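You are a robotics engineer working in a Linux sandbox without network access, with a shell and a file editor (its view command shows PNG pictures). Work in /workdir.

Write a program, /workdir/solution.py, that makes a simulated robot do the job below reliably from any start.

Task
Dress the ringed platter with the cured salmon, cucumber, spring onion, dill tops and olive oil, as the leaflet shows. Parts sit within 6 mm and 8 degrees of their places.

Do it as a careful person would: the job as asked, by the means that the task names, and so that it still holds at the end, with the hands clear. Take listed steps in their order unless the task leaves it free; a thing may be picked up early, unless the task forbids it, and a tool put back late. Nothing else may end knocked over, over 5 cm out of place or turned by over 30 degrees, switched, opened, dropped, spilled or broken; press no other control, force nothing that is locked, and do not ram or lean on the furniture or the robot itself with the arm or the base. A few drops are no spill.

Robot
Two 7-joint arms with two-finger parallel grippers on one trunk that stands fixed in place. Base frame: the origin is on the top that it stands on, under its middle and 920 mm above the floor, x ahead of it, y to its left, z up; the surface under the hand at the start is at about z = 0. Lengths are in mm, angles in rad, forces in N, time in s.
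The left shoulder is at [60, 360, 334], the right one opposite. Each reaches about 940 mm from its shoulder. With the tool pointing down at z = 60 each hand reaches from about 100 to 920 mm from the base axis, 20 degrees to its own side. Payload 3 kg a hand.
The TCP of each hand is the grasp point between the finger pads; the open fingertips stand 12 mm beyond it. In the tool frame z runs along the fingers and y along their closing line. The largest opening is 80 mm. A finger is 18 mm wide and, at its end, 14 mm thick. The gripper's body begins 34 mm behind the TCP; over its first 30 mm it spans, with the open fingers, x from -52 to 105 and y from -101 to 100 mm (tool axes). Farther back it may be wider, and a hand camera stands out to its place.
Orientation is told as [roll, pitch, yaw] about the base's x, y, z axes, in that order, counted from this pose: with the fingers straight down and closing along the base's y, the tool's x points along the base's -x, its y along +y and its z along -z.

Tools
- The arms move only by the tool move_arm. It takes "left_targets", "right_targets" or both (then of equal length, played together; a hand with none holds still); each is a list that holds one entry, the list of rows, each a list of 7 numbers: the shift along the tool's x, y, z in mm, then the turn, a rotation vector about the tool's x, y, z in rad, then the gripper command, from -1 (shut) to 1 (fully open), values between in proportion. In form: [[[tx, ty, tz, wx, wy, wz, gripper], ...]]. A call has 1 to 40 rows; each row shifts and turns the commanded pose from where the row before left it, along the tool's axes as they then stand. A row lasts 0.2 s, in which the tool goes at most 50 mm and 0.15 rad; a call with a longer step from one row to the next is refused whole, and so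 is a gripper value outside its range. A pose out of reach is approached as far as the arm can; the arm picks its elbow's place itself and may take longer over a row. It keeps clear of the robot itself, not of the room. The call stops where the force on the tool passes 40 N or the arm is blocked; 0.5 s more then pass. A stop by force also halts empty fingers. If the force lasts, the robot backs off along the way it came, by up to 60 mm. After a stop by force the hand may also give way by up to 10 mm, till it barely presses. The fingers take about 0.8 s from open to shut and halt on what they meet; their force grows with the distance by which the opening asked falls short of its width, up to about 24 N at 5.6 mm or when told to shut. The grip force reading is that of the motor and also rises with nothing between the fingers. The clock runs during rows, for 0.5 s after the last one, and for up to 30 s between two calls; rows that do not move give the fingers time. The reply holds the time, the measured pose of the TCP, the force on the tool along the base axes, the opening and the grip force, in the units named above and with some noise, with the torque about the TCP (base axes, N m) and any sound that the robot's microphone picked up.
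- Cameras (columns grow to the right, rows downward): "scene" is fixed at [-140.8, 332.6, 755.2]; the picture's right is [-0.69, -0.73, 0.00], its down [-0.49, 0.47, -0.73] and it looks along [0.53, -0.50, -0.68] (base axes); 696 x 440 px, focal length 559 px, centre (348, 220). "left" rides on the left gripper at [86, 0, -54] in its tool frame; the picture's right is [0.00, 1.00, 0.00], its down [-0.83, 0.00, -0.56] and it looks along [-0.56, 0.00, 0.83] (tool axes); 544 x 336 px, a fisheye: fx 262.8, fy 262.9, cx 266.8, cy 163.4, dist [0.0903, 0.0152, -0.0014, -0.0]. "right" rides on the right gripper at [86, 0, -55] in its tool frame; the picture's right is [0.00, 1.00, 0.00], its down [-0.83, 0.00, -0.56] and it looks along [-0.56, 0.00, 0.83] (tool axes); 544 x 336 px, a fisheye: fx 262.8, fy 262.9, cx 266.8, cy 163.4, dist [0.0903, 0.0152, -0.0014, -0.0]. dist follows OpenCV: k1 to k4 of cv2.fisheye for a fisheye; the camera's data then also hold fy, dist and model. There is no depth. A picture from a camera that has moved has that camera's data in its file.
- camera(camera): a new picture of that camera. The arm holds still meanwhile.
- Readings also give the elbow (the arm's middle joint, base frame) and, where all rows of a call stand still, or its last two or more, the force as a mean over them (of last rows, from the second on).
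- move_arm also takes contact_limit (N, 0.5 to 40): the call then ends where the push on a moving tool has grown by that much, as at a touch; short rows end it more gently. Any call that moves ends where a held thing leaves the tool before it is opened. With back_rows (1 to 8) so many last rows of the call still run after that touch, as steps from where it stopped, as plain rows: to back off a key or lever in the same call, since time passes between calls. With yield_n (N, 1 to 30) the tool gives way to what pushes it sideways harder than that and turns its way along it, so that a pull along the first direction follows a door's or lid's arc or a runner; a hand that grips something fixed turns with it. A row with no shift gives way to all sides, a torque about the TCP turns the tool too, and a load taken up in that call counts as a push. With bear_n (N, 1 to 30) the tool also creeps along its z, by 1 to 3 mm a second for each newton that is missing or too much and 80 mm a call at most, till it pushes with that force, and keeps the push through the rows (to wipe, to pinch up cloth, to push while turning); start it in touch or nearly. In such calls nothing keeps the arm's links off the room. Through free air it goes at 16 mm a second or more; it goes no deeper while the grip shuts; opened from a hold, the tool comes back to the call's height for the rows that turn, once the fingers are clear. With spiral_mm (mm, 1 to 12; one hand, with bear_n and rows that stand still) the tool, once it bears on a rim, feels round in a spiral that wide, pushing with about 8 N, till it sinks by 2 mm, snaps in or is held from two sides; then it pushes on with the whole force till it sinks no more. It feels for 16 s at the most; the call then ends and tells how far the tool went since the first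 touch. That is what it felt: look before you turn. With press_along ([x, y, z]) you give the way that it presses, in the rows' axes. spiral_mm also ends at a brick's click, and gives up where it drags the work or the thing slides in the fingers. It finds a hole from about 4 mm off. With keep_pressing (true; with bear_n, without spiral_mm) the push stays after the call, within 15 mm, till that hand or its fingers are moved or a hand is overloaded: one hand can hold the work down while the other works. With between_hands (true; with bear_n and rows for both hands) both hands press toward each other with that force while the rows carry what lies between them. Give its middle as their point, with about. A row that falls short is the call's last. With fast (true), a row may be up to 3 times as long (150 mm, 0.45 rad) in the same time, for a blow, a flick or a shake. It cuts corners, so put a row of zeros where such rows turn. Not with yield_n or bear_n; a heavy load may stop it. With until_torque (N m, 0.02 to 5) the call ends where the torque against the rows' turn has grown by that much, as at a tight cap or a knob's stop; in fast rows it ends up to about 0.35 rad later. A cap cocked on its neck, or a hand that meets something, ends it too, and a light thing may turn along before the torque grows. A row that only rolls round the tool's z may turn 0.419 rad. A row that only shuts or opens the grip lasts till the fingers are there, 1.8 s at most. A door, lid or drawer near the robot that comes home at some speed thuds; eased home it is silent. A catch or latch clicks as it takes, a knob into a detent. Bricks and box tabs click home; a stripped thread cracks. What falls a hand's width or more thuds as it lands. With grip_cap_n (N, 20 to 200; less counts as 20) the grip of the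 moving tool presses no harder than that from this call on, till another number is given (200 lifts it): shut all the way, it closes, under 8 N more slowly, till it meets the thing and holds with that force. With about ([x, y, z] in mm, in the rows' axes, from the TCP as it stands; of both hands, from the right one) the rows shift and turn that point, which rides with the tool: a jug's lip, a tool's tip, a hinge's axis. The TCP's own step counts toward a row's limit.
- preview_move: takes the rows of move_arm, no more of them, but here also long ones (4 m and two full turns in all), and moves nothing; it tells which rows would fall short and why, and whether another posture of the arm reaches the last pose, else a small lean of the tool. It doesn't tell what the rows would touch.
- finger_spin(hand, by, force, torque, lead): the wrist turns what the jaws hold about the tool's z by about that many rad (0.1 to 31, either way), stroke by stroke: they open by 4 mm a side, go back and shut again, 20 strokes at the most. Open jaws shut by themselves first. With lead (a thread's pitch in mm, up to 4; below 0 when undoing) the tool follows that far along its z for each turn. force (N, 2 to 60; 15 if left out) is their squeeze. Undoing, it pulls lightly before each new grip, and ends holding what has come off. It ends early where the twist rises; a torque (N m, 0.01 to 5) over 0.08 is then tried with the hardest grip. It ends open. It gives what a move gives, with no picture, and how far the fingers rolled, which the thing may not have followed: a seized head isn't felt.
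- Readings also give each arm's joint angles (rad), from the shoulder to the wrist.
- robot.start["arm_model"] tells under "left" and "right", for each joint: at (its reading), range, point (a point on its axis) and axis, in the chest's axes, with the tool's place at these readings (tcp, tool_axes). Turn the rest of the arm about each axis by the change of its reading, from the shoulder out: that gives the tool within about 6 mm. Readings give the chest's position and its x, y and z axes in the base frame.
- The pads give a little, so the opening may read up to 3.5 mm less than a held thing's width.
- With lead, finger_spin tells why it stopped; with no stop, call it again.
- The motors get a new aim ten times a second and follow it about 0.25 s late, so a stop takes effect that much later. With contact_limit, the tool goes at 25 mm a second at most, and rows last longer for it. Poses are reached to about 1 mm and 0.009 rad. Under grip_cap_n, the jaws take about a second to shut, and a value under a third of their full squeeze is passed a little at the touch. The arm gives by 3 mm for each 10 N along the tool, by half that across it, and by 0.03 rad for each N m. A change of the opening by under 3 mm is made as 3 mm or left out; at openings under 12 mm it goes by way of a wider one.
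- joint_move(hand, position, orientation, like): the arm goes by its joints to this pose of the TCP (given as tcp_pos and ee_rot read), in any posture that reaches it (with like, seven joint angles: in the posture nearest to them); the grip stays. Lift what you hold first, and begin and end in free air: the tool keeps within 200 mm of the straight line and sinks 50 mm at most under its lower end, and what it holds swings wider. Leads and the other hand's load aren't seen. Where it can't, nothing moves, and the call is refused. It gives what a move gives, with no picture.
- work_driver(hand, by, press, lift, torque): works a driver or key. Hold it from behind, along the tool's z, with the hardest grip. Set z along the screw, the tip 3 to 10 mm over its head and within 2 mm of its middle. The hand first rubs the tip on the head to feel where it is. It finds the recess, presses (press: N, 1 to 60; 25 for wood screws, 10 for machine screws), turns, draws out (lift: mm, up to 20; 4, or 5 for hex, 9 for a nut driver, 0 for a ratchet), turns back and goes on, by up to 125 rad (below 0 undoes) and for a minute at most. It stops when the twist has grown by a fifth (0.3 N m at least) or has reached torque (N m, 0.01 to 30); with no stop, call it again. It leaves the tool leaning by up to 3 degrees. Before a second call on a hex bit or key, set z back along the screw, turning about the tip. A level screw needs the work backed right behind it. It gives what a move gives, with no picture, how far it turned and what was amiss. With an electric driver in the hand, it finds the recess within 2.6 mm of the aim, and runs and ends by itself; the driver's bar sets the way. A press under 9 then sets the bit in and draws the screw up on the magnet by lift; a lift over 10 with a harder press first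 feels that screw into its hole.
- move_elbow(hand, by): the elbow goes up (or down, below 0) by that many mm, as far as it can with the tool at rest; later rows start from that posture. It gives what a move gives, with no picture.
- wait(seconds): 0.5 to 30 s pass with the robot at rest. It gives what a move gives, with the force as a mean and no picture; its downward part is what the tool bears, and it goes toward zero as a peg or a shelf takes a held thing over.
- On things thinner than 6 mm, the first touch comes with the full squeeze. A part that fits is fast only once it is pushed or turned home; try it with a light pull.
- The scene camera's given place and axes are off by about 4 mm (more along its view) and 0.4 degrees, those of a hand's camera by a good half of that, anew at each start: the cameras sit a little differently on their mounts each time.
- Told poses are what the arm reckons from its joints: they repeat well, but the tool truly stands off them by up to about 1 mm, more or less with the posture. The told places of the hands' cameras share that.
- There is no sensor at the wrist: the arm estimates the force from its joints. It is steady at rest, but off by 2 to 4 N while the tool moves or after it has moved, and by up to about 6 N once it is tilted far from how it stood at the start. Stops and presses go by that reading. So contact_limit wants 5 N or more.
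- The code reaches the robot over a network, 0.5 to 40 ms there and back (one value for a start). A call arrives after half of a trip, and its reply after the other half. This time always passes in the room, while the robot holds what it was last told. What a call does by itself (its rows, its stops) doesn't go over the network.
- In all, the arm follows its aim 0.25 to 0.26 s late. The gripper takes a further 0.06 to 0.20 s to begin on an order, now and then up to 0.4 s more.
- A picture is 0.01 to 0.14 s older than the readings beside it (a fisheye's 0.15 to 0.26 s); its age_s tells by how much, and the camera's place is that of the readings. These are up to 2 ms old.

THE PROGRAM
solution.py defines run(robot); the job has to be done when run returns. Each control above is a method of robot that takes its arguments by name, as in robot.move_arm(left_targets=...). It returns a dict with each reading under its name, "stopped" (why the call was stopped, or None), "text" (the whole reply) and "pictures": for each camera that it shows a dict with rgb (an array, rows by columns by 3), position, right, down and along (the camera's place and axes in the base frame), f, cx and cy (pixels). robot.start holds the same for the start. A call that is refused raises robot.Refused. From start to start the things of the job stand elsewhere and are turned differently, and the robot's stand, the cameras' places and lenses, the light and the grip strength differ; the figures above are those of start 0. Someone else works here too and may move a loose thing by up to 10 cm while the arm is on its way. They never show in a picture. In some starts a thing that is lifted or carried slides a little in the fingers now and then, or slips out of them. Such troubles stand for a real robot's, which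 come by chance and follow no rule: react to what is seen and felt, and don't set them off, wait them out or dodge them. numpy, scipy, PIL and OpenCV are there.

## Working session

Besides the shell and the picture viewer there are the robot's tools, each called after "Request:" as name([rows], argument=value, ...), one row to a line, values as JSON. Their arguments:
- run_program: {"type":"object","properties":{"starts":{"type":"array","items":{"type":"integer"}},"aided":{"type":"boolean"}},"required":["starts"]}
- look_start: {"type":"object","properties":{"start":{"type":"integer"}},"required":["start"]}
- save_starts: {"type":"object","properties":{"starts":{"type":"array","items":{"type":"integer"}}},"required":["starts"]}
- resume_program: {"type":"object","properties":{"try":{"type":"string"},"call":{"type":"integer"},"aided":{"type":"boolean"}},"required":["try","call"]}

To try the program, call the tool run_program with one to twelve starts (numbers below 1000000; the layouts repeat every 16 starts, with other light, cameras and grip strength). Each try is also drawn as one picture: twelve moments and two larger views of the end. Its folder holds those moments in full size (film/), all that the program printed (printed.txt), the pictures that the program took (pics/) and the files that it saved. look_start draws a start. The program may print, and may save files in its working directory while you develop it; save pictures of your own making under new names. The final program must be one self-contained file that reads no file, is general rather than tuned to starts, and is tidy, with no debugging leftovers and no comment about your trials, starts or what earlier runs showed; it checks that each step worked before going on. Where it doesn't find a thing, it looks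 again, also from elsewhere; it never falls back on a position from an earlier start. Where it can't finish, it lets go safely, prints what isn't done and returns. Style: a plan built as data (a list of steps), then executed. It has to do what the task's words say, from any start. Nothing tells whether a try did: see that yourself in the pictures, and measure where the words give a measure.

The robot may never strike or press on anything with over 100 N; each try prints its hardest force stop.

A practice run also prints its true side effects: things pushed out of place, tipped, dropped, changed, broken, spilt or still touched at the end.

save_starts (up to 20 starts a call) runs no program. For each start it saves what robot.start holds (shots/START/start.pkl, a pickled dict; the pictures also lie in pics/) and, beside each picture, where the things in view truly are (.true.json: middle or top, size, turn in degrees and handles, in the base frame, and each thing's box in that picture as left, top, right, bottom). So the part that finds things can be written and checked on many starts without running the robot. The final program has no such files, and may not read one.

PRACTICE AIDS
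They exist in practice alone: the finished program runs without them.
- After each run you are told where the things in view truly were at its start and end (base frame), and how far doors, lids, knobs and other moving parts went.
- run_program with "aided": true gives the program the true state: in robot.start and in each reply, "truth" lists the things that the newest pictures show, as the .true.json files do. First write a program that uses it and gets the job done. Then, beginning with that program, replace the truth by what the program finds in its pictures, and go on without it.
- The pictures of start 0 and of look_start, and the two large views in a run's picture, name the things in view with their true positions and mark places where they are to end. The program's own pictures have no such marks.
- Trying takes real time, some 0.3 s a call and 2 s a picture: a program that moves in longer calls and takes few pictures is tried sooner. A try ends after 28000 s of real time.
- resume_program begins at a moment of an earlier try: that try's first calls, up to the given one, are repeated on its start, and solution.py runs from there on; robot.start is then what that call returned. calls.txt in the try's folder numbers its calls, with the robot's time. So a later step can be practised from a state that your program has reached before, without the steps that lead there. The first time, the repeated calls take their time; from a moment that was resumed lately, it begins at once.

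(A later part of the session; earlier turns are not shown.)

```bash
cd /workdir/dev; cat src/85_cook.py
```

```text
# ---------------------------------------------------------------- dressing the platter

# A part of this kind goes on that ring (None: the middle one), into that part, at that height.
Step = namedtuple("Step", "kind ring into level")
CUP_RINGS, CURL_RINGS = (0, 2, 4), (1, 3, 5)
CUP_FLOOR = PLATTER_FLOOR + 9.0
PLAN = [
    Step(OIL, None, None, PLATTER_FLOOR),
    *(Step(CUP, ring, None, PLATTER_FLOOR) for ring in CUP_RINGS),
    *(Step(CURL, ring, None, PLATTER_FLOOR) for ring in CURL_RINGS),
    *(Step(SALMON, ring, CUP, CUP_FLOOR) for ring in CUP_RINGS),
    *(Step(ONION, ring, CURL, PLATTER_FLOOR) for ring in CURL_RINGS),
    *(Step(DILL, ring, SALMON, CUP_FLOOR) for ring in CUP_RINGS),
]
ATTEMPTS = 9
HOVER = 7.0   # how far above its receiver a part waits to be lined up
PLACE_TOLERANCE, TILT_TOLERANCE = 6.0, 8 * DEG
# A dill top that is let go in the middle of its hole falls askew, so its stem is laid along the
# hole's wall on its heavy side, foot first. The roll is set off the other way to make up for that.
DILL_OFFSET, SALMON_OFFSET = 3.3, 3.5
LOW_HOVER = 2.0     # how far above the floor these two are moved aside
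SHOWING_SPOTS = [(150, 0, 150), (150, 60, 160), (100, 30, 200), (60, 90, 200)]  # from the platter
GENTLE_STEP = 3.05  # the least step by which the fingers open


def describe(step):
    ring = "the middle ring" if step.ring is None else f"ring {step.ring + 1}"
    return f"the {step.kind.name} on {ring}"


class Cook:
    """Carries out the steps of a plan."""

    def __init__(self, robot, plan):
        self.scene = Scene()
        self.arms = right, left = [Arm(robot, side, self.scene) for side in ("right", "left")]
        right.other, left.other = left, right
        self.lookout = Lookout(self.arms, self.scene)
        self.attempts = dict.fromkeys(plan, 0)
        self.misfit = None  # a part that has just been seen to sit badly in its place

    def carry_out(self):
        self.lookout.survey()
        while due := self.due_steps():
            self.attempt(due[0])
            if not self.due_steps():
                self.lookout.look_over_platter()

    def due_steps(self):
        return [step for step, attempts in self.attempts.items()
                if attempts < ATTEMPTS and not self.is_done(step)
                and (step.into is None or self.receiver(step))]

    def is_done(self, step):
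        return any(part.step == step for part in self.scene.parts)

    def receiver(self, step):
        return next((part for part in self.scene.parts
                     if part.step and part.step[:2] == (step.into, step.ring)), None)

    def place(self, step):
        """Where the leaflet wants the foot of the step's part."""
        offset = 0 if step.ring is None else RING_CIRCLE * heading(step.ring * np.pi / 3)
        return carried(self.scene.platter, (offset + step.level * UP)[None])[0]

    def seat(self, step):
        """Where the foot has to go to enter its receiver."""
        receiver = self.receiver(step)
        if receiver is None:
            return Seat(self.place(step), RING_TOP - step.level)
        top = receiver.at(receiver.kind.height)
        foot = np.r_[top[:2], step.level]
        inward = unit(self.place(step) - foot - self.scene.platter[:3, 0])
        return Seat(foot, top[2] - step.level, inward if step.kind is DILL else None)

    def fulfils(self, part, step):
        off = part.middle - self.place(step) - part.kind.height / 2 * UP
        return norm(off[:2]) < PLACE_TOLERANCE - 0.5 and off[2] < 3 and part.tilt < TILT_TOLERANCE

    def can_seat(self, arm, step):
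        return (arm.load.kind is step.kind
                and find_delivery(arm, arm.q, arm.load, arm.opening, self.seat(step)) is not None)

    def attempt(self, step):
        self.attempts[step] += 1
        if any(arm.load and not self.can_seat(arm, step) for arm in self.arms):
            self.empty_hands()
        try:
            holder = next((arm for arm in self.arms if arm.load), None) or self.fetch(step)
            if holder:
                self.deliver(holder, step)
        except Setback as setback:
            print(f"{describe(step)}: {setback}")
            self.notice_losses(step)
            if self.attempts[step] % 3 == 0:
                self.empty_hands()

    def fetch(self, step):
        """Get a part for the step into a hand that can seat it, and return that arm.

        Returns None if a part turns out to sit in the step's place already.
        """
        if step.kind is DILL:
            self.lookout.centre_on_hole(self.receiver(step))
        seat = self.seat(step)
        near = seat.foot
        for _ in range(4):
            part, self.misfit = self.misfit, None
            if part is None or part.kind is not step.kind:
                part = self.lookout.find(step.kind, near)
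            if self.fulfils(part, step):
                part.step = step
                return None
            self.scene.leaflet_margin = LEAFLET_MARGIN if part.failures < 2 else 0.0
            part.failures += 1
            part.belly = unit(part.axis * part.axis[2] - UP)
            grasp = plan_grasp(self.arms, part, seat)
            self.take(part, grasp)
            if grasp.goal is seat:
                return grasp.arm
            near = self.put_down(grasp.arm, grasp.goal).middle
        raise Setback("it does not come to lie handy")

    def take(self, part, grasp):
        arm, scene, name = grasp.arm, self.scene, part.kind.name
        arm.take_the_floor()
        arm.shunned.append(grasp.approach.tool)  # unless it works out
        arm.travel(grasp.approach.posture)
        view, top = arm.look(), arm.tool
        seen, agreement = fit(part, [view], scene, LEVEL, [part])
        shift = (seen.middle - part.middle) * (agreement > FAIR_AGREEMENT)
        if part.kind.slender:  # one view tells its place only across the line of sight
            across = unit(np.cross(part.axis, view.eye - part.middle) * [1, 1, 0])
            shift = across * (shift @ across)
        if is_gone(part, [view], scene) or norm(shift) > 5:
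            raise Setback(f"the {name} is not where it was")
        target = shifted(grasp.approach.tool, shift)
        try:
            arm.set_gap(grasp.holds.opening)
            arm.move(shifted(target, unit(grasp.approach.way) * (part.kind.radius + 15)))
            if arm.move(target) > 2:
                raise Setback(f"the fingers met something on their way to the {name}")
            arm.squeeze(grasp.holds)
        except Setback:
            arm.move(top)
            raise
        arm.load = centred(part.moved(inverse(shifted(arm.tool, -shift))))
        arm.opening = grasp.holds.opening
        scene.parts.remove(part)
        arm.move(top)
        arm.check_grip()
        arm.shunned.pop()

    def bring(self, arm, goal):
        """Carry the load to the free point above the goal."""
        delivery = find_delivery(arm, arm.q, arm.load, arm.opening, goal)
        if delivery is None:
            raise Setback(f"the {arm.side} hand cannot set its part down as it holds it")
        arm.take_the_floor()
        arm.travel(delivery.posture)
        arm.check_grip()
        return delivery

    def let_go(self, arm, way):
        """Open the fingers, draw back, and enter the part in the scene."""
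        part, arm.load = arm.load.moved(arm.tool), None
        self.scene.parts.append(part)
        while part.kind is DILL and arm.asked_gap < arm.opening - 2 * GENTLE_STEP:
            arm.set_gap(arm.asked_gap + GENTLE_STEP)
            arm.rest()
        arm.set_gap(arm.opening)
        arm.move(shifted(arm.tool, way))
        arm.set_gap(80)
        return part

    def put_down(self, arm, goal):
        delivery = self.bring(arm, goal)
        arm.move(delivery.tool)
        return self.let_go(arm, delivery.way)

    def deliver(self, arm, step):
        """Seat the load, with the other hand's camera helping, and check the result."""
        seat, watchers = self.seat(step), [arm]
        shown = self.show_load(arm) if step.kind is DILL else None
        delivery = self.bring(arm, seat)
        try:
            if shown:
                self.plant(arm, step, delivery.tool, shown)
            else:
                watchers = self.post_watcher(arm, delivery, seat.foot + (seat.depth + 10) * UP)
                self.insert(arm, step, delivery.tool, watchers)
        except Setback:
            if not arm.has_grip():
                arm.set_gap(arm.opening)
            arm.move(shifted(delivery.tool, delivery.way))
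            raise
        self.verify(self.let_go(arm, delivery.way), step, watchers)

    def show_load(self, arm):
        """Hold the load up beyond the platter, and measure it with both cameras at right angles."""
        spots = self.scene.platter[:3, 3] + SHOWING_SPOTS
        own_side = np.sign(arm.chain.shoulder[1])
        tools = np.concatenate([Seat(spot, 0).tools(arm, arm.load)[0] for spot in spots])
        costs = 12 * angle_between(tools[:, :3, 0] * [1, 1, 0], heading(own_side * 40 * DEG)) ** 2
        arm.take_the_floor()
        arm.travel_to_any(tools, costs + np.linspace(0, 6, len(tools)))
        arm.check_grip()
        across = arm.tool[:3, 1] * -np.sign(own_side * arm.tool[1, 1])
        arm.other.go_to_see(arm.load.moved(arm.tool).at(20), 190, 88 * DEG, (), [across])
        views = self.lookout.platter_views([arm, arm.other])
        self.measure_load(arm, views)
        return views[0]

    def post_watcher(self, arm, delivery, point):
        """Aim the other hand's camera at the point, from its own side. Returns who can see it."""
        watcher, watchers = arm.other, [arm]
        side = unit((watcher.chain.shoulder - point) * [1, 1, 0])
        across = arm.tool[:3, 1] * np.sign(arm.tool[:3, 1] @ side)
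        near_by = (watcher.tool[:3, 3] - point) * [1, 1, 0]
        arm.claimed = arm.chain.follow(arm.q[None], -delivery.way, 2)[0][0]
        for distance, slant, toward in ((240, 60, side + 0.7 * across), (280, 45, side),
                                        (380, 50, near_by)):
            with suppress(Setback):
                watcher.go_to_see(point, distance, slant * DEG, (), [toward])
                watchers.append(watcher)
                break
        arm.claimed = []
        return watchers

    def insert(self, arm, step, planned, watchers):
        """Line the load up just above its receiver, and lower it in."""
        height = (self.seat(step).depth + HOVER) * UP
        for _ in range(4):
            arm.check_grip()
            views = self.lookout.platter_views(watchers)
            self.measure_load(arm, views)
            target = self.line_up(arm, step, planned, views)
            correction = norm((shifted(target, height) - arm.tool)[:3, 3])
            arm.move(shifted(target, height))
            if correction < 2.5:
                break
        if step.kind is ONION:
            foot = arm.load.foot
            arm.move(shifted(target, height - 2 * HOVER * UP))
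            self.measure_load(arm, self.lookout.platter_views(watchers))
            if norm(arm.load.foot - foot) > 5:
                raise Setback("it has missed the hole")
        if step.kind is SALMON:
            self.lower(arm, shifted(target, LOW_HOVER * UP))
            place = self.place(step) + SALMON_OFFSET * self.scene.platter[:3, 0]
            target = shifted(target, place - self.seat(step).foot)
            arm.move(shifted(target, LOW_HOVER * UP))
        self.lower(arm, target)

    def plant(self, arm, step, planned, shown):
        """Lower a dill top into its roll by stages, while it stays as the view `shown` has it."""
        seat = self.seat(step)
        for height in (2 * HOVER, HOVER / 2):
            target = self.line_up(arm, step, planned, self.lookout.platter_views([arm]))
            arm.move(shifted(target, (seat.depth + height) * UP))
        for height in (seat.depth - HOVER, LOW_HOVER):
            arm.check_unshifted(shown)
            self.lower(arm, shifted(target, height * UP))
        arm.check_unshifted(shown)
        self.stand_against_wall(arm, target, seat.foot)

    def lower(self, arm, target):
        short = arm.move(target)
        arm.check_grip()
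        if short > 2.5:
            raise Setback(f"it stopped {short:.0f} mm above its seat")

    def stand_against_wall(self, arm, centred_tool, foot):
        """Slide a dill top's foot to the wall of its hole, plant it, and let the head follow."""
        side = turn(UP, 30 * DEG) @ arm.load.moved(centred_tool).belly
        foot_first = pose(foot + DILL_OFFSET * side, turn(unit(np.cross(side, UP)), DEG))
        target = foot_first @ pose(-foot) @ centred_tool
        for shift in (LOW_HOVER * UP, -1.5 * UP, side - 1.5 * UP):
            arm.move(shifted(target, shift))
        arm.check_grip()

    def line_up(self, arm, step, planned, views):
        """The tool pose near `planned` that seats the load, if the views show its receiver."""
        receiver = self.receiver(step)
        with_load = replace(self.scene, parts=self.scene.parts + [arm.load.moved(arm.tool)])
        if receiver and is_gone(receiver, views, with_load):
            receiver.step = None
            raise Setback(f"the {receiver.kind.name} is not where it was")
        rotation = swing(planned[:3, :3] @ arm.load.axis, UP) @ planned[:3, :3]
        foot = self.seat(step).foot + 0.7 * UP
        target = pose(foot - rotation @ arm.load.foot - arm.error, rotation)
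        change = inverse(planned) @ target
        if (norm(change[:3, 3]) > 15 or norm(rotation_vector(change[:3, :3])) > 14 * DEG
                or not arm.fits_at(target)):
            raise Setback("it has shifted in the fingers")
        return target

    def measure_load(self, arm, views):
        """Bring up to date how the part sits in the fingers; it may have slid or swung there."""
        tool = shifted(arm.tool, arm.error)
        guess = arm.load.moved(tool)
        precise = guess.kind.slender and len(views) > 1
        held, agreement = found = fit(guess, views, self.scene, HELD if precise else SLID)
        if agreement < 0.3 or not precise and norm(held.middle - guess.middle) < 2.5:
            held = guess
        if agreement < (0.6 if precise else 0.3) and guess.kind is not OIL:
            swings = pose(rotation=turn(np.eye(3)[1], np.arange(-60, 61, 15) * DEG))
            fits = [fit(arm.load.moved(frame), views, self.scene, ROUGH) for frame in tool @ swings]
            counts = [agreeing_edges(*entry, views, self.scene) * (entry[1] > 0.6) for entry in fits]
            if max(counts) > agreeing_edges(*found, views, self.scene) + 35:
                held = fits[np.argmax(counts)][0]
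        arm.load = held.moved(inverse(tool))

    def verify(self, part, step, watchers):
        """Count the step as done if the part is seen to sit in its place."""
        views = self.lookout.platter_views(watchers)
        if step.kind is DILL:
            views = self.lookout.views_round(part.at(58), 165, 12 * DEG)
        if not (measure_seated(part, views, self.scene) and self.fulfils(part, step)):
            views = self.lookout.views_round(part.middle)
            seen = measure_seated(part, views, self.scene)
            if not (seen and self.fulfils(part, step)):
                if step.into:
                    measure_seated(self.receiver(step), views, self.scene)
                self.misfit = part if seen else None
                raise Setback("it does not sit in its place")
        part.step = step

    def notice_losses(self, step):
        """Look for any part that has left the fingers, and for the platter if it has moved."""
        if self.lookout.platter_lost:
            self.lookout.find_platter_again()
        for arm in self.arms:
            if arm.load and not arm.has_grip():
                fallen, arm.load = arm.load.moved(arm.tool), None
                arm.set_gap(80)
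                with suppress(Setback):
                    if not self.has_fallen_into_place(step):
                        self.lookout.search_round(fallen.middle)

    def has_fallen_into_place(self, step):
        part = Part(step.kind, self.seat(step).foot, UP, step=step)
        views = self.lookout.views_round(part.middle)
        if measure_seated(part, views, self.scene) and self.fulfils(part, step):
            self.scene.parts.append(part)
        return self.is_done(step)

    def empty_hands(self):
        """Set down what the hands hold: on a free spot, or else right where they are."""
        for arm in self.arms:
            for standing in (True, False):
                if arm.load and not (standing and arm.load.kind.slender):
                    with suppress(Setback):
                        self.put_down(arm, Stopover(free_spots(arm, arm.load), standing))
            if arm.load:
                way = arm.headroom() * UP
                arm.move(shifted(arm.tool, -way))
                self.let_go(arm, way)

    def step_back(self):
        self.empty_hands()
        for arm in self.arms:
            with suppress(Setback):
                arm.take_the_floor()


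def run(robot):
    cook = Cook(robot, PLAN)
    try:
        cook.carry_out()
    except Setback as setback:
        print(f"Stopping: {setback}")
    cook.step_back()
    for step in PLAN:
        if not cook.is_done(step):
            print(f"Not done: {describe(step)}")
```

```bash
cd /workdir/dev; cat src/00_head.py src/10_geom.py src/30_scene.py src/40_view.py
```

```text
"""Dress the ringed platter as its leaflet shows.

The hand cameras map the counter and measure each part; a model of the arms and of the counter
chooses the hand, the grasp and the way. Lengths are in mm, angles in rad, poses are 4 x 4
matrices in the base frame.
"""
from collections import namedtuple
from contextlib import suppress
from dataclasses import dataclass, field, replace

import cv2
import numpy as np
from scipy import ndimage
from scipy.optimize import least_squares
from scipy.sparse.csgraph import dijkstra
from scipy.spatial.transform import Rotation

UP = np.array([0.0, 0.0, 1.0])
DOWNWARD = np.diag([-1.0, 1.0, -1.0])
DEG = np.pi / 180


class Setback(Exception):
    """A step did not work out; it may be tried again from a fresh look."""
# ---------------------------------------------------------------- geometry


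def norm(v):
    return np.linalg.norm(v, axis=-1)


def unit(v):
    v = np.asarray(v, float)
    return v / np.maximum(norm(v), 1e-9)[..., None]


def angle_between(a, b):
    return np.arccos(np.clip(np.sum(unit(a) * unit(b), axis=-1), -1, 1))


def heading(angle):
    angle = np.asarray(angle, float)
    return np.stack([np.cos(angle), np.sin(angle), np.zeros_like(angle)], -1)


def circle(radius, height, count):
    return radius * heading(np.arange(count) * 2 * np.pi / count) + height * UP


def turn(axis, angle):
    """Rotation matrices about one unit axis, for an angle or an array of angles."""
    k = np.cross(np.eye(3), axis)
    angle = np.asarray(angle, float)[..., None, None]
    return np.eye(3) + np.sin(angle) * k + (1 - np.cos(angle)) * (k @ k)


def swing(a, b):
    """The least rotation that takes direction a to direction b."""
    axis = np.cross(a, b)
    if norm(axis) < 1e-6:
        axis = np.cross(a, np.eye(3)[np.argmin(np.abs(a))])
    return turn(unit(axis), angle_between(a, b))


def attitude(yaw, lean):
    """The tool's axes: pointing down, then leaning so that its camera rises, then turned."""
    return turn(UP, yaw) @ DOWNWARD @ turn(np.eye(3)[1], lean)


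def pose(position=(0, 0, 0), rotation=np.eye(3)):
    position, rotation = np.asarray(position, float), np.asarray(rotation, float)
    result = np.zeros(np.broadcast_shapes(position.shape[:-1], rotation.shape[:-2]) + (4, 4))
    result[..., :3, :3], result[..., :3, 3], result[..., 3, 3] = rotation, position, 1
    return result


def inverse(frames):
    back = np.swapaxes(frames[..., :3, :3], -1, -2)
    return pose(-(back @ frames[..., :3, 3:])[..., 0], back)


def shifted(frames, by):
    return pose(frames[..., :3, 3] + by, frames[..., :3, :3])


def carried(frames, points):
    """Points (n, 3), given in a frame or in each of many, as points of the base frame."""
    return points @ np.swapaxes(frames[..., :3, :3], -1, -2) + frames[..., None, :3, 3]


def rotation_vector(matrix):
    return Rotation.from_matrix(matrix).as_rotvec()


def rotation_matrix(vector):
    return Rotation.from_rotvec(vector).as_matrix()


def batches(values, size):
    return [values[k:k + size] for k in range(0, len(values), size)]


def beads(capsules):
    """Balls (x, y, z, radius) that fill capsules given as (from, to, radius)."""
    rows = []
    for a, b, radius in capsules:
        count = 2 + int(norm(np.subtract(b, a)) / max(0.7 * radius, 4))
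        rows += [(*point, radius) for point in np.linspace(a, b, count)]
    return np.array(rows)


def prism_distance(sideways, upward):
    """Signed distance from a prism, from the signed distances across it and along it."""
    outside = np.hypot(np.maximum(sideways, 0), np.maximum(upward, 0))
    return outside + np.minimum(np.maximum(sideways, upward), 0)


def rectangle_distance(points, sides):
    return prism_distance(np.abs(points[..., 0]) - sides[0] / 2,
                          np.abs(points[..., 1]) - sides[1] / 2)


def ball_gap(a, radii_a, b, radii_b):
    """The least gap between two sets of balls; a holds one set for each posture."""
    square = (a * a).sum(-1)[..., None] + (b * b).sum(-1)[..., None, :]
    square = square - 2 * a @ np.swapaxes(b, -1, -2)
    return ((np.sqrt(np.maximum(square, 0)) - radii_b).min(-1) - radii_a).min(-1)
# ---------------------------------------------------------------- the things on the counter

# The opening at which the pads touch a part, by how much they close further to hold it, from which
# force on it is held well, by how much a looser grip is tightened, and which force would harm it.
Pinch = namedtuple("Pinch", "width bite least step most", defaults=[1.0, np.inf])


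@dataclass(frozen=True)
class Kind:
    """A kind of part. All are round; heights run along the axis from the lower end."""
    name: str
    colour: str
    bulk: tuple       # cylinders (from, to, radius) that enclose it
    outline: tuple    # circles (height, radius) that span what the cameras measure
    handle: tuple     # the heights between which the pads may hold it
    pinch: Pinch
    rim: tuple = ()   # height, radius and width of a bright band on its top
    crown: tuple = ()  # circles that span its leaves

    @property
    def height(self):
        return self.bulk[-1][1]

    @property
    def radius(self):
        return self.bulk[-1][2]

    @property
    def slender(self):
        return len(self.bulk) > 1


OIL = Kind("olive oil dish", "yellow", ((0, 27, 24.5),), ((17, 21.0), (27, 21.8)),
           (10, 27), Pinch(48.0, 3.0, 2.0), rim=(27, 23.2, 2.0))
CUP = Kind("cucumber cup", "green", ((0, 26, 23),), ((0, 22.8), (25.7, 22.8)),
           (8, 26), Pinch(46.0, 3.0, 2.0), rim=(25.7, 20.0, 6.0))
CURL = Kind("cucumber curl", "green", ((0, 27, 22.5),), ((0, 21.5), (25, 21.5)),
            (8, 25), Pinch(44.5, 3.8, 2.0))
SALMON = Kind("salmon roll", "red", ((0, 30, 14),), ((0, 13.2), (27, 13.4)),
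              (3, 28), Pinch(28.0, 0.3, 1.5, 0.35, 6.0))
ONION = Kind("spring onion brush", "green", ((0, 48, 6.5), (48, 64, 9)), ((0, 5.6), (41, 5.4)),
             (38, 58), Pinch(12.8, 2.3, 2.0), crown=((41, 5.4), (60, 8)))
DILL = Kind("dill top", "green", ((0, 40, 2.5), (40, 52, 9), (52, 72, 15)), ((0, 2.0), (38, 2.0)),
            (52, 66), Pinch(32.8, 1.0, 3.0, 0.4, 12.0), crown=((38, 2), (58, 13), (67, 10)))


@dataclass(eq=False)
class Part:
    kind: Kind
    foot: np.ndarray
    axis: np.ndarray
    belly: np.ndarray = field(default_factory=lambda: np.zeros(3))  # the way to its heavy side
    step: tuple = None       # the step of the plan that it fulfils where it is
    inspected: bool = False  # it has been looked at from close by
    failures: int = 0        # how often it could not be taken

    def at(self, height):
        return self.foot + self.axis * height

    @property
    def middle(self):
        return self.at(self.kind.height / 2)

    @property
    def tilt(self):
        return angle_between(self.axis, UP)

    @property
    def frame(self):
        return pose(self.foot, swing(UP, self.axis))

    def moved(self, frame):
        return Part(self.kind, carried(frame, self.foot[None])[0], frame[:3, :3] @ self.axis,
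                    frame[:3, :3] @ self.belly)

    def balls(self):
        return beads([(self.at(a + min(r, b - a) / 2), self.at(b - min(r, b - a) / 2), r)
                      for a, b, r in self.kind.bulk])

    def distance(self, points):
        height = (points - self.foot) @ self.axis
        across = norm(points - self.foot - height[..., None] * self.axis)
        return np.min([prism_distance(across - r, np.abs(height - (a + b) / 2) - (b - a) / 2)
                       for a, b, r in self.kind.bulk], 0)


PLATTER_RADIUS, PLATTER_RIM, PLATTER_FLOOR = 115.3, 14.0, 9.0
RING_CIRCLE, RING_RADIUS, RING_TOP = 68.0, 29.0, 12.0
BOARD_TOP, PLATE_TOP = 8.0, 28.0
RACK_SIZE, RACK_FLOOR = np.array([200.0, 44.0, 22.0]), 5.0
RACK_HOLES = np.arange(-80, 81, 32)
LEAFLET_SIZE, LEAFLET_MARGIN = np.array([135.0, 420.0, 265.0]), 6.0
WORK_WIDTH = 400.0
MAP_CORNER, MAP_CELL, MAP_SHAPE = np.array([60.0, -780.0]), 3.0, (250, 440)


def map_points(height):
    cells = MAP_CORNER + MAP_CELL * np.stack(np.indices(MAP_SHAPE), -1)
    return np.dstack([cells, np.full(MAP_SHAPE, float(height))])


def map_lookup(grid, points):
    index = np.moveaxis((points[..., :2] - MAP_CORNER) / MAP_CELL, -1, 0)
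    return ndimage.map_coordinates(grid, index, order=1, mode="nearest")


@dataclass
class Scene:
    """What is known of the counter."""
    platter: np.ndarray = None   # frame under its middle, x toward the ring nearest the leaflet
    platter_radius: float = PLATTER_RADIUS
    leaflet: np.ndarray = None   # frame at the middle of its lower edge, x toward its back
    leaflet_margin: float = LEAFLET_MARGIN
    rack: np.ndarray = None      # frame under its middle, x along it
    boards: np.ndarray = field(  # map of the signed distance from the cutting boards
        default_factory=lambda: np.full(MAP_SHAPE, 200.0))
    bare: np.ndarray = None      # map of how far the bare counter extends round each cell
    unknown: float = 270.0       # the height up to which things may stand that are not mapped yet
    columns: list = field(default_factory=list)
    plates: list = field(default_factory=list)
    parts: list = field(default_factory=list)

    def loose_parts(self, kind=None):
        return [part for part in self.parts if part.step is None and kind in (None, part.kind)]

    def discs(self):
        return [(self.platter[:2, 3], PLATTER_RADIUS, PLATTER_RIM)] + self.plates

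    def in_work_area(self, points, margin=0):
        return np.abs(points[..., 1] - self.platter[1, 3] - 40) < WORK_WIDTH - margin

    def support(self, points):
        """The height of the surface under each point."""
        height = np.where(map_lookup(self.boards, points) < 0, BOARD_TOP, 0.0)
        on_platter = norm(points[..., :2] - self.platter[:2, 3]) < PLATTER_RADIUS
        return np.where(on_platter, PLATTER_FLOOR, height)

    def leaflet_distance(self, points):
        x, y, z = np.moveaxis(carried(inverse(self.leaflet), points), -1, 0)
        depth, width, height = LEAFLET_SIZE
        off_face = (z * depth - x * height) / np.hypot(depth, height)
        return prism_distance(np.abs(y) - width / 2, np.maximum(off_face, z - height))

    def leaflet_outline(self):
        corners = LEAFLET_SIZE * np.array([(0, -0.5, 0), (0, 0.5, 0), (1, 0.5, 1), (1, -0.5, 1)])
        sides = np.linspace(corners, np.roll(corners, -1, 0), 20, axis=1)
        return carried(self.leaflet, sides.reshape(-1, 3))

    def rack_distance(self, points):
        if self.rack is None:
            return np.full(points.shape[:-1], np.inf)
        across = rectangle_distance(carried(inverse(self.rack), points), RACK_SIZE)
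        return prism_distance(across, points[..., 2] - RACK_SIZE[2])

    def column_distance(self, points):
        """Distance of each point from the columns that carry the robot's shoulders."""
        across = np.min([norm(points[..., :2] - column) for column in self.columns], 0)
        z = points[..., 2]
        return prism_distance(across - np.interp(z, (90, 150), (72, 58)), z - 390)

    def may_hold_part(self, points):
        return self.in_work_area(points) & (self.leaflet_distance(points) > 8)

    def has_room_for(self, part):
        """Whether the part can be where it seems to be: in no other, and above the counter."""
        upper = part.at(0.75 * part.kind.height)[None]
        lowest = min(part.at(height)[2] - radius * np.sin(part.tilt)
                     for height, radius in ((0, 0), *part.kind.outline))
        return (min(lowest, upper[0, 2]) > -7
                and all(other.distance(upper)[0] > 0 for other in self.parts if other is not part))

    def hides(self, points, eye, but=()):
        """Whether a part, the rack or the platter's rings stand between each point and the eye."""
        steps = np.array([0, 2, 5, 9, 14, 20, 27, 35, 44, 54, 65, 77])
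        line = points[:, None] + unit(eye - points)[:, None] * steps[:, None]
        hidden = (self.support(points) == PLATTER_FLOOR) & (points[:, 2] < RING_TOP + 1)
        for part in self.parts:
            if part not in but and (norm(points - part.middle) < 120).any():
                hidden |= (part.distance(line) < 1.5).any(1)
        return hidden | (self.rack_distance(line) < 1).any(1)

    def green_behind(self, points, eye, but=()):
        """Whether the eye sees each point against a green part."""
        line = points[:, None] + unit(points - eye)[:, None] * np.arange(4, 200, 5)[:, None]
        backed = np.zeros(len(points), bool)
        for part in set(self.parts) - set(but):
            if part.kind.colour == "green" and (norm(points - part.middle) < 220).any():
                backed |= (part.distance(line) < 1).any(1)
        return backed

    def distance(self, points, but=()):
        """Signed distance of each point from everything known, except the parts in `but`."""
        z = points[..., 2]
        if self.leaflet is None:
            return z - self.unknown
        unseen = prism_distance(WORK_WIDTH + 150 - np.abs(points[..., 1] - self.platter[1, 3]),
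                                z - 290)
        result = np.minimum(self.leaflet_distance(points) - self.leaflet_margin, unseen)
        low = points[z < 190]
        height = low[:, 2]
        gaps = [height - self.unknown,
                prism_distance(map_lookup(self.boards, low), height - BOARD_TOP)]
        gaps += [prism_distance(norm(low[:, :2] - middle) - radius, height - top)
                 for middle, radius, top in self.discs()]
        gaps = np.min(gaps + [self.rack_distance(low)], 0)
        for part in self.parts:
            if part not in but:
                x, y, _ = part.middle
                near = np.flatnonzero((np.abs(low[:, 0] - x) < 130) & (np.abs(low[:, 1] - y) < 130))
                gaps[near] = np.minimum(gaps[near], part.distance(low[near]))
        result[z < 190] = np.minimum(result[z < 190], gaps)
        return result
# ---------------------------------------------------------------- pictures


class Lens:
    """A hand camera: its fisheye, its white, and how it sits against where it is said to sit."""

    def __init__(self, picture):
        self.focal = np.array([picture["f"], picture["fy"]])
        self.centre = np.array([picture["cx"], picture["cy"]])
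        self.terms = [*picture["dist"][::-1], 1.0]
        self.correction = np.eye(4)
        self.white = None

    def project(self, points):
        across = np.maximum(np.hypot(points[..., 0], points[..., 1]), 1e-9)
        angle = np.minimum(np.arctan2(across, points[..., 2]), 1.8)
        bent = angle * np.polyval(self.terms, angle * angle)
        return points[..., :2] * (bent / across)[..., None] * self.focal + self.centre


def camera_pose(picture):
    axes = np.array([picture["right"], picture["down"], picture["along"]]).T
    return pose(picture["position"], Rotation.from_matrix(axes).as_matrix())


def sample(image, spots):
    """The image's values at pixel places (..., 2)."""
    if image.ndim == 3:
        return np.stack([sample(image[..., k], spots) for k in range(3)], -1)
    return ndimage.map_coordinates(image, [spots[..., 1], spots[..., 0]], np.float32, order=1,
                                   mode="nearest")


def ramp(value, low, high):
    return np.clip((value - low) / (high - low), 0, 1)


def between(value, low, high, soft):
    return ramp(np.minimum(value - low, high - value), -soft, soft)


# Tests on red, green and blue, which are scaled so that the platter has 100 of each.
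COLOURS = {
    "green": lambda r, g, b: ramp((1.15 * g - r - 0.15 * b - 0.6) / (g + 4), 0.02, 0.1) * (b < g),
    "stalk": lambda r, g, b: ramp(g / (r + 0.5), 0.9, 0.96) * between(b / (g + 0.5), 0.2, 0.95, 0.05),
    "red": lambda r, g, b: ramp((r - 1.55 * g) / (r + 5), 0.02, 0.16),
    "yellow": lambda r, g, b: between((r - 1.5) / (g + 0.5), 0.96, 1.27, 0.04)
    * ramp((b + 1) / (g + 0.5), 0.44, 0.3),
    "wood": lambda r, g, b: between(r / (g + 0.5), 1.14, 1.5, 0.04)
    * between(b / (g + 0.5), 0.35, 0.9, 0.05) * ramp(g, 16, 26),
    "pale": lambda r, g, b: between(b / (r + 0.5), 0.75, 1.35, 0.06) * ramp(g, 25, 40),
    "white": lambda r, g, b: between(b / (r + 0.5), 0.8, 1.3, 0.06) * ramp(g, 50, 66),
    "grey": lambda r, g, b: between(b / (r + 0.5), 0.65, 1.4, 0.06) * ramp(g, 66, 50)
    * (1 - COLOURS["green"](r, g, b)),
    "blue": lambda r, g, b: ramp(b / (g + 3), 1.2, 1.6),
    "dark": lambda r, g, b: ramp(np.maximum(r, b), 32, 22) * (1 - COLOURS["green"](r, g, b)),
}


class View:
    """One picture of a hand camera, with the places where the robot itself is in the way."""

    def __init__(self, picture, lens, tool, gap, bodies):
        self.rgb, self.lens = np.asarray(picture["rgb"]), lens
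        self.told = camera_pose(picture)
        self.masks = {}
        self.clear_depth = np.full(self.rgb.shape[:2], 5000, np.float32)
        hand = np.split(finger_points(gap), 2)
        hand += [np.array([(x, y + d, z) for x in (-20, 24) for d in (0, 20) for z in (-34, -50)])
                 for y in range(-100, 100, 20)]
        for ball in sorted(bodies, key=lambda ball: -norm(ball[:3] - self.eye)):
            sight = ball[:3] - self.eye
            if angle_between(sight, self.told[:3, 2]) < 1.3:
                self.cover(carried(pose(ball[:3], swing(UP, sight)), circle(ball[3], 0, 16)),
                           norm(sight))
        for points in hand:
            self.cover(carried(tool, points), 0, margin=9)
        self.clear_depth[[0, 1, -2, -1]] = self.clear_depth[:, [0, 1, -2, -1]] = 0

    def cover(self, points, depth, margin=0):
        hull = cv2.convexHull(self.project(points).round().astype(np.int32))
        cv2.fillConvexPoly(self.clear_depth, hull, float(depth))
        cv2.polylines(self.clear_depth, [hull], True, float(depth), 2 * margin + 1)

    @property
    def frame(self):
        return self.told @ self.lens.correction

    @property
    def eye(self):
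        return self.frame[:3, 3]

    def project(self, points):
        frame = self.frame
        return self.lens.project((points - frame[:3, 3]) @ frame[:3, :3])

    def shows(self, points, spots=None):
        """Whether each point is in the picture and not behind the robot."""
        spots = self.project(points) if spots is None else spots
        index = np.clip(spots.round().astype(int), 0, np.array(self.rgb.shape[1::-1]) - 1)
        return self.clear_depth[index[..., 1], index[..., 0]] > norm(points - self.eye)

    def unexplained(self, scene, but=()):
        """An image that is 0 where the leaflet or a known part shows, and 1 elsewhere."""
        image = np.ones(self.rgb.shape[:2], np.uint8)
        cv2.fillPoly(image, [self.project(scene.leaflet_outline()).astype(np.int32)], 0)
        for part in set(scene.parts) - set(but):
            for low, high, radius in part.kind.bulk:
                points = np.vstack([circle(radius + 3, h, 16) for h in (low - 2, high + 3)])
                spots = self.project(carried(part.frame, points))
                if angle_between(part.middle - self.eye, self.told[:3, 2]) < 1.3:
                    cv2.fillConvexPoly(image, cv2.convexHull(spots.round().astype(np.int32)), 0)
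        return image

    def pixel_size(self, point):
        return norm(point - self.eye) / self.lens.focal[0]

    def mask(self, colour):
        """How surely each pixel has the colour, from 0 to 1."""
        if colour not in self.masks:
            smooth = cv2.GaussianBlur(self.rgb.astype(np.float32), (0, 0), 0.8)
            r, g, b = np.moveaxis(smooth * (100 / self.lens.white), -1, 0)
            self.masks[colour] = COLOURS[colour](r, g, b).astype(np.float32)
        return self.masks[colour]


def consensus(views, points, image_of, prior=0.0):
    """The mean, over the views that show each point, of an image made from each view."""
    total, weight = np.zeros(points.shape[:-1]), np.full(points.shape[:-1], prior + 1e-6)
    for view in views:
        spots = view.project(points)
        shown = view.shows(points, spots)
        total += shown * sample(image_of(view), spots)
        weight += shown
    return total / weight


def coloured(views, points, colour):
    return consensus(views, points, lambda view: view.mask(colour))
```

```bash
cd /workdir/dev; cat src/52_fit.py src/54_detect.py
```

```text
# ---------------------------------------------------------------- measuring a part

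# How far a guess may be off: sideways, in height, in tilt; and how far to search for edges.
Doubt = namedtuple("Doubt", "sideways height tilt reaches")
ROUGH = Doubt(12.0, 4.0, 20 * DEG, (9, 6, 4, 2.5, 2))
CLOSE = Doubt(4.0, 4.0, 12 * DEG, (5, 3, 2))
LEVEL = Doubt(8.0, 0.02, 0.02 * DEG, (5, 3, 2))
HELD = Doubt(3.0, 3.0, 6 * DEG, (7, 5, 3, 2))
SLID = Doubt(2.0, 2.0, 0.02 * DEG, (7, 5, 3, 2))
SOCKETED = Doubt(4.0, 0.02, 1 * DEG, (4, 2))
Edges = namedtuple("Edges", "points spots normals weights")


def silhouette(part, view):
    """Points of the part's frame that outline its colour in the view, and their pixel normals."""
    points = np.vstack([circle(radius, height, 40) for height, radius in part.kind.outline])
    spots = view.project(carried(part.frame, points)).astype(np.float32)
    if part.kind is OIL:
        seen = [cv2.pointPolygonTest(spots[40:] if k < 40 else spots[:40], spot.tolist(), False) > 0
                for k, spot in enumerate(spots)]
        if sum(seen) < 8:
            return np.zeros((0, 3)), np.zeros((0, 2))
        points, spots = points[seen], spots[seen]
    hull = cv2.convexHull(spots, returnPoints=False)[:, 0]
    hull = np.r_[hull, hull[0]]
    way = np.r_[0, np.cumsum(norm(np.diff(spots[hull], axis=0)))]
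    marks = np.linspace(0, way[-1], 72, endpoint=False)
    piece = np.searchsorted(way, marks, "right") - 1
    normals = unit(spots[hull[piece + 1]] - spots[hull[piece]])[:, ::-1] * [1, -1]
    points = np.stack([np.interp(marks, way, column) for column in points[hull].T], -1)
    real = points[:, 2] < (part.kind.outline[-1][0] - 0.1 if part.kind.slender else np.inf)
    return points[real], normals[real]


def colour_edges(part, view, reach):
    """Where the part's colour ends, searched across its expected outline."""
    points, normals = silhouette(part, view)
    spots = view.project(carried(part.frame, points))
    size = view.pixel_size(part.middle)
    steps = np.arange(-int(2 * reach / size) - 8, int(2 * reach / size) + 9) / 2
    lines = spots[:, None] + steps[:, None] * normals[:, None]
    kernel = np.r_[np.ones(6), 0, -np.ones(6)] / 6

    def filtered(values, weights):
        return ndimage.correlate1d(values, weights, axis=1, mode="nearest")

    colours = sample(view.rgb, lines)
    if part.kind is ONION:  # its stalk fades from green to white
        contrast = norm(filtered(np.sqrt(colours / view.lens.white), kernel))
        fall = filtered(sample(view.mask("stalk"), lines), kernel.clip(0)) * np.tanh(4 * contrast)
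    else:
        fall = filtered(sample(view.mask(part.kind.colour), lines), kernel)
    best = (fall * (1 - 0.5 * (steps / steps[-1]) ** 2)).argmax(1)
    change = norm(ndimage.gaussian_filter1d(colours, 1.2, axis=1, order=1))
    change = change ** 4 * np.exp(-((steps - steps[best, None] + 0.3) / 1.7) ** 2) + 1e-12
    spots = spots + ((change * steps).sum(1) / change.sum(1))[:, None] * normals
    return Edges(points, spots, normals, ramp(fall[np.arange(len(best)), best], 0.25, 0.6))


def rim_band(part, view, reach):
    """Where the bright rim on top of a cup or dish is seen."""
    height, radius, width = part.kind.rim
    outward = circle(1.0, 0, 48)
    steps = np.arange(-reach - width, reach + width + 0.01, 0.25)
    lines = view.project(carried(part.frame, outward[:, None] * (radius + steps)[:, None]
                                 + height * UP))
    level = np.sqrt(sample(view.rgb, lines) @ ([0.0, 0.4, 0.6] / view.lens.white))
    rise = ndimage.gaussian_filter1d(level, 2.0, order=1, mode="nearest")
    half = round(2 * width)
    band = np.sqrt(np.maximum(rise[:, :-2 * half], 0) * np.maximum(-rise[:, 2 * half:], 0))
    band *= 1 - 0.5 * (steps[half:-half] / steps[half]) ** 2
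    spots = lines[np.arange(len(lines)), half + band.argmax(1)]
    ring = lines[:, len(steps) // 2]
    along = unit(np.roll(ring, 1, 0) - np.roll(ring, -1, 0))
    return Edges(radius * outward + height * UP, spots, along[:, ::-1] * [1, -1],
                 ramp(band.max(1), 0.004, 0.015))


def seen_edges(part, view, scene, reach, but):
    """All edges of the part that nothing hides in the view."""
    found = [colour_edges(part, view, reach)]
    if part.kind.rim and angle_between(view.eye - part.at(part.kind.height), part.axis) < 62 * DEG:
        found.append(rim_band(part, view, reach))
    edges = Edges(*(np.concatenate(column) for column in zip(*found)))
    points = carried(part.frame, edges.points)
    clear = view.shows(points) & view.shows(points, edges.spots)
    clear &= ~scene.hides(points, view.eye, but)
    if part.kind is DILL and part.tilt < 45 * DEG:
        clear &= ~scene.green_behind(points, view.eye, but)
    return Edges(*(column[clear] for column in edges))


def fit(guess, views, scene, doubt, but=()):
    """The part as the views show it, and the share of its edges that bear this out."""
    scales = np.array([doubt.sideways, doubt.sideways, doubt.height, doubt.tilt, doubt.tilt])
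    across = guess.frame[:3, :2]

    def changed(values):
        change = values * scales
        spin = rotation_matrix(across @ change[3:])
        return pose(guess.middle + change[:3], spin) @ pose(-guess.middle)

    def misses(values, seen):
        frame = changed(values)
        return np.concatenate([((view.project(carried(frame, edges.points)) - edges.spots)
                                * edges.normals).sum(-1) / blur for view, edges, blur in seen])

    values = np.zeros(5)
    for reach in doubt.reaches:
        part, seen = guess.moved(changed(values)), []
        back = inverse(changed(values)) @ part.frame
        for view in views:
            edges = seen_edges(part, view, scene, reach, but)
            blur = np.hypot(0.7, 0.6 / view.pixel_size(part.middle))
            seen.append((view, edges._replace(points=carried(back, edges.points)), blur))
        if sum(len(edges.points) for _, edges, _ in seen) < 12:
            return guess, 0.0
        weights = np.concatenate([edges.weights for _, edges, _ in seen])
        for _ in range(4):
            miss = misses(values, seen)
            slopes = np.stack([misses(values + 0.01 * e, seen) - miss for e in np.eye(5)], 1) / 0.01
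            trust = 0.2 * weights / (1 + (miss / (0.6 * reach)) ** 2)
            values = values - np.linalg.solve(slopes.T * trust @ slopes + np.eye(5),
                                              slopes.T * trust @ miss + values)
    agreement = weights * np.exp(-(misses(values, seen) / 2) ** 2)
    return guess.moved(changed(values)), agreement.mean()


def agreeing_edges(part, agreement, views, scene):
    """How many edges bear out a fitted part; its agreement says little where few are in sight."""
    return agreement * sum(len(seen_edges(part, view, scene, 2, ()).points) for view in views)


def overlaps(parts, views, scene, but=()):
    """How well each of some accounts of one part covers the patch of its colour, from 0 to 1."""
    shared, joint = np.zeros(len(parts)), np.full(len(parts), 1e-6)
    for view in views:
        drawn = np.zeros((len(parts), *view.rgb.shape[:2]), np.uint8)
        for image, part in zip(drawn, parts):
            crown = [circle(radius, height, 12) for height, radius in part.kind.crown]
            for points in [silhouette(part, view)[0], np.reshape(crown, (-1, 3))]:
                points = carried(part.frame, points)
                points = points[scene.rack_distance(points) > -1]
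                if len(points):
                    spots = (8 * view.project(points)).astype(np.int32)
                    cv2.fillConvexPoly(image, cv2.convexHull(spots), 1, shift=3)
        size = view.pixel_size(parts[0].middle)
        window = cv2.dilate(drawn.max(0), np.ones((3, 3)), iterations=1 + int(9 / size))
        window = (window * view.unexplained(scene, but) > 0) & (view.clear_depth > 1000)
        seen, drawn = view.mask(parts[0].kind.colour)[window], drawn[:, window]
        shared += size * np.minimum(drawn, seen).sum(1)
        joint += size * np.maximum(drawn, seen).sum(1)
    return shared / joint
# ---------------------------------------------------------------- finding parts

VOXEL = 4.0
FAIR_AGREEMENT = 0.45


def carve(views, points, colour, scene):
    """How surely each point lies in something of the colour that is none of the known parts."""
    flat = points.reshape(-1, 3)
    hits, misses, open_ = np.zeros(len(flat)), np.zeros(len(flat)), np.arange(len(flat))
    for view in views:
        spots = view.project(flat[open_])
        shown = view.shows(flat[open_], spots)
        weight = sample(view.unexplained(scene), spots[shown])
        value = sample(cv2.dilate(view.mask(colour), np.ones((2, 2))), spots[shown] + 0.5)
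        hits[open_[shown]] += weight * value
        misses[open_[shown]] += weight * (1 - value)
        open_ = open_[misses[open_] < 3.5 + 2 * hits[open_]]
    return (hits / (hits + misses + 0.01) * ramp(hits, 1.0, 1.5)).reshape(points.shape[:-1])


def best_views(views, point, count=5):
    """Views that show the surroundings of the point from near by and from different sides."""
    around = point + circle(22, 0, 8)
    worth = np.array([view.shows(around).mean() ** 2 / view.pixel_size(point) for view in views])
    lines = np.array([view.eye - point for view in views])
    chosen = []
    while len(chosen) < count and worth.max() > 0.01:
        chosen.append(views[worth.argmax()])
        worth *= ramp(angle_between(lines, lines[worth.argmax()]), 0, 30 * DEG)
    return chosen


def face_colours(part, views, height, radii):
    """Colours on rings across the part at that height, from the view that faces them best."""
    outward = part.axis * np.sign(height - part.kind.height / 2)
    points = carried(part.frame, circle(np.array(radii)[:, None, None], height, 36))
    facing = [np.cos(angle_between(view.eye - part.middle, outward)) * view.shows(points).mean()
              for view in views]
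    view = views[np.argmax(facing)]
    return sample(view.rgb, view.project(points)) * 100 / view.lens.white


def paleness(part, views):
    """How pale the green on top of the part is: a cup's cut face is, a curl's skin is not."""
    r, g, b = np.moveaxis(face_colours(part, views, 25, (15, 17, 19, 21)), -1, 0)
    return np.median((b / (g + 5) * (b < 0.9 * g)).max(0))


def turned_round(part):
    return Part(part.kind, part.at(part.kind.outline[-1][0]), -part.axis)


def flat_end_down(part, views):
    """A lying salmon roll, with its foot at the end that is smooth."""
    roughness = [np.log(face_colours(part, views, height, (7, 9, 11))[..., 0] + 6).std()
                 for height, _ in part.kind.outline]
    return part if roughness[0] < roughness[1] else turned_round(part)


def drooping(part, views, scene, but):
    """A dill top in the rack, leaning to the side to which its head spreads."""
    sides = unit(np.cross(UP, [view.eye - part.middle for view in views]))
    steps, offsets = np.arange(-22, 23), []
    for view, side in zip(views, sides):
        points = part.at(np.arange(45, 95)[:, None, None]) + steps[:, None] * side
        green = sample(view.mask("green") * view.unexplained(scene, but), view.project(points))
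        offsets.append((green @ steps).sum() / (green.sum() + 1))
    axis = unit(UP + 3 * DEG * unit(np.linalg.lstsq(sides, offsets, rcond=0.1)[0]))
    return Part(part.kind, part.at(28) - 28 * axis, axis)


def settled(part, views, scene, but=()):
    """A part that seems to stand level or in the rack, taken as standing exactly so."""
    if part.kind.slender:
        if part.tilt < 25 * DEG:
            foot = np.r_[part.middle[:2], RACK_FLOOR]
            if scene.rack_distance(foot[None])[0] < 0:
                part = fit(Part(part.kind, foot, UP), views, scene, SOCKETED, but)[0]
                return drooping(part, views, scene, but) if part.kind is DILL else part
        return part
    ground = scene.support(part.foot[None])[0]
    ends = np.array([part.foot, part.at(part.kind.height)])
    lying = np.r_[part.middle[:2], ground + part.kind.outline[0][1]]
    if abs(part.axis[2]) < 0.2 and norm(part.middle - lying) < 4 and not np.ptp(scene.support(ends)):
        axis = unit(part.axis * [1, 1, 0])
        return Part(part.kind, lying - axis * part.kind.height / 2, axis)
    level = np.ptp(scene.support(part.foot + circle(0.3 * part.kind.radius, 0, 8))) == 0
    if part.tilt > (10 if level else 6) * DEG or abs(part.foot[2] - ground) > 3.5:
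        return part
    if scene.support(part.foot + circle(part.kind.radius - 2, 0, 16)).max() > ground:
        return part
    return fit(Part(part.kind, np.r_[part.middle[:2], ground], UP), views, scene, LEVEL, but)[0]


def round_part_at(middle, kind, views, scene):
    """The best account of a round part at about that place, and how well it agrees."""
    def attempt(kind, axis):
        return fit(Part(kind, middle - axis * kind.height / 2, axis), views, scene, ROUGH)

    part, agreement = attempt(kind, UP)
    if kind is CURL:
        cup, as_cup = attempt(CUP, UP)
        if paleness(part, views) + as_cup - agreement > 0.22:
            part, agreement = cup, as_cup
    if kind is SALMON or part.kind is CURL and agreement < 0.55:
        lying = max((attempt(kind, axis) for axis in circle(1.0, 0, 8)[:4]), key=lambda f: f[1])
        if lying[1] > agreement + 0.04:
            part, agreement = lying
    if part.tilt > 130 * DEG:
        part = turned_round(part)
    return part, agreement


def find_round_parts(views, scene, points, kind):
    """Enter in the scene the parts of the kind's colour and size that it lacks."""
    filled = carve(views, points, kind.colour, scene) * scene.may_hold_part(points)
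    sides = np.array([1.25 * kind.radius, 1.25 * kind.radius, 4 if kind is OIL else 16]) / VOXEL
    if kind is OIL:
        sides[:2] = 4
    solid = ndimage.uniform_filter(filled, sides.round()) > 0.68
    score = ndimage.gaussian_filter(filled, kind.radius / VOXEL / 2, mode="constant") * solid
    raised = points[..., 2] - scene.support(points[:, :, :1]) - kind.height / 2
    score *= np.where(np.abs(raised) < 6, 2, 1)
    while score.max() > 0:
        index = np.unravel_index(score.argmax(), score.shape)
        middle = points[index] - UP * (raised[index] if abs(raised[index]) < 6 else 0)
        score *= norm((points - middle) * [1, 1, 0.4]) > 1.3 * kind.radius
        part, agreement = round_part_at(middle, kind, best_views(views, middle), scene)
        if agreement > FAIR_AGREEMENT and scene.has_room_for(part):
            scene.parts.append(part)


def longest_streak(filled, points):
    """The two ends of the best filled straight line of voxels, or None."""
    seeds = np.argwhere(filled > 0.6)
    if not len(seeds):
        return None
    seeds = seeds[::1 + len(seeds) // 1500]
    rise = (np.arange(300) + 0.5) / 300
    ways = heading(2.4 * np.arange(300)) * np.sqrt(1 - rise ** 2)[:, None] + rise[:, None] * UP
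    soft = 0.7 * filled + 0.3 * ndimage.gaussian_filter(filled, 1.0)

    def along(seed, way, steps):
        index = seed[..., None, :] + way[..., None, :] * steps[:, None]
        return ndimage.map_coordinates(soft, np.moveaxis(index, -1, 0), order=1)

    score = along(seeds[:, None], ways, np.linspace(-6.5, 6.5, 10)).mean(-1)
    k, j = np.unravel_index(score.argmax(), score.shape)
    if score[k, j] < 0.33:
        return None
    steps = np.arange(0, 14, 0.5)
    ends = [sign * steps[np.cumsum(along(seeds[k], sign * ways[j], steps) - 0.3).argmax()]
            for sign in (-1, 1)]
    return [points[tuple(seeds[k])] + VOXEL * end * ways[j] for end in ends]


def find_parts_in_rack(views, scene, points):
    """Enter in the scene the parts in the holes of the rack that it lacks."""
    for foot in carried(scene.rack, np.array([(x, 0, RACK_FLOOR) for x in RACK_HOLES])):
        stalk = foot + circle(1.5, 0, 4) + UP * np.arange(26, 56, 3)[:, None, None]
        if (norm(points[..., 0, :] - foot).min() < 10 and scene.has_room_for(Part(ONION, foot, UP))
                and carve(views, stalk, "green", scene).mean() > 0.5):
            near = best_views(views, foot + 40 * UP)
            guesses = [fit(Part(kind, foot, UP), near, scene, SOCKETED)[0] for kind in (ONION, DILL)]
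            cover = overlaps(guesses, near, scene)
            if cover.max() > 0.25:
                scene.parts.append(guesses[cover.argmax()])


def find_slender_parts(views, scene, points):
    """Enter in the scene the onion brushes and dill tops that it lacks."""
    filled = carve(views, points, "green", scene) * scene.may_hold_part(points)
    while (ends := longest_streak(filled, points)) is not None:
        middle, axis = np.mean(ends, 0), unit(ends[1] - ends[0] + 1e-3 * UP)
        near = best_views(views, middle)
        guesses = [Part(kind, head - way * (kind.height + 1), way) for kind in (ONION, DILL)
                   for head, way in zip(ends, (-axis, axis))]
        guesses = [fit(guess, near, scene, ROUGH)[0] for guess in guesses]
        guesses = [replace(guess, foot=guess.at(shift)) for guess in guesses
                   for shift in range(-32, 25, 4)]
        cover = overlaps(guesses, near, scene)
        part, agreement = fit(guesses[cover.argmax()], near, scene, CLOSE)
        streak = Part(ONION, middle - axis * ONION.height / 2, axis)
        filled *= streak.distance(points) > 1
        if agreement > FAIR_AGREEMENT and scene.has_room_for(part):
            scene.parts.append(part)
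            left = filled > 0.1
            filled[left] = carve(views, points[left], "green", scene)


def find_parts(views, scene, low, high):
    """Enter in the scene all parts between two corners of the counter that it lacks."""
    points = np.stack(np.mgrid[low[0]:high[0]:VOXEL, low[1]:high[1]:VOXEL, 2:96:VOXEL], -1)
    known = len(scene.parts)
    for kind in (CURL, SALMON, OIL):
        find_round_parts(views, scene, points, kind)
    if scene.rack is not None:
        find_parts_in_rack(views, scene, points)
    find_slender_parts(views, scene, points)
    for part in scene.parts[known:]:
        measure(part, views, scene)
    for part in scene.parts[known:][::-1]:
        if not scene.has_room_for(part):
            scene.parts.remove(part)


def is_gone(part, views, scene):
    """Whether a view has a free sight of where the part was, and does not show it there."""
    if part.kind.slender:
        core = np.array([part.at(h) for h in np.linspace(4, 0.85 * part.kind.height, 16)])
    else:
        height = part.kind.outline[0][0] + 3 if part.kind is OIL else 0.75 * part.kind.height
        core = carried(part.frame, circle(0.55 * part.kind.radius, height, 16))
    shares = []
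    for view in views:
        free = view.shows(core) & ~scene.hides(core, view.eye, [part])
        if free.sum() > 5:
            mask = cv2.dilate(view.mask(part.kind.colour), np.ones((5, 5)))
            shares.append(sample(mask, view.project(core[free])).mean())
    return bool(shares) and np.mean(shares) < 0.6


def measure(part, views, scene):
    """Bring a part of the scene up to date, and tell whether the views bear it out."""
    views = best_views(views, part.middle)
    found, agreement = fit(part, views, scene, CLOSE, [part])
    if agreement < FAIR_AGREEMENT:
        return False
    found = settled(found, views, scene, [part])
    part.foot, part.axis = found.foot, found.axis
    return True


def measure_seated(part, views, scene):
    """The same for a part that was set into another; a slender one can only tip in its hole."""
    if is_gone(part, views, scene):
        return False
    if part.kind is DILL:  # too little of its stem is left in sight to be measured
        return True
    found, agreement = fit(part, views, scene, LEVEL, [part])
    needed = 0.3 if part.kind is OIL else FAIR_AGREEMENT  # its rim hardly shows against white
    if agreement < needed:
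        return False
    if part.kind.slender:
        part.axis = unit(found.at(part.kind.outline[-1][0] - 4) - part.foot)
    else:
        part.foot = found.foot
    return True
```

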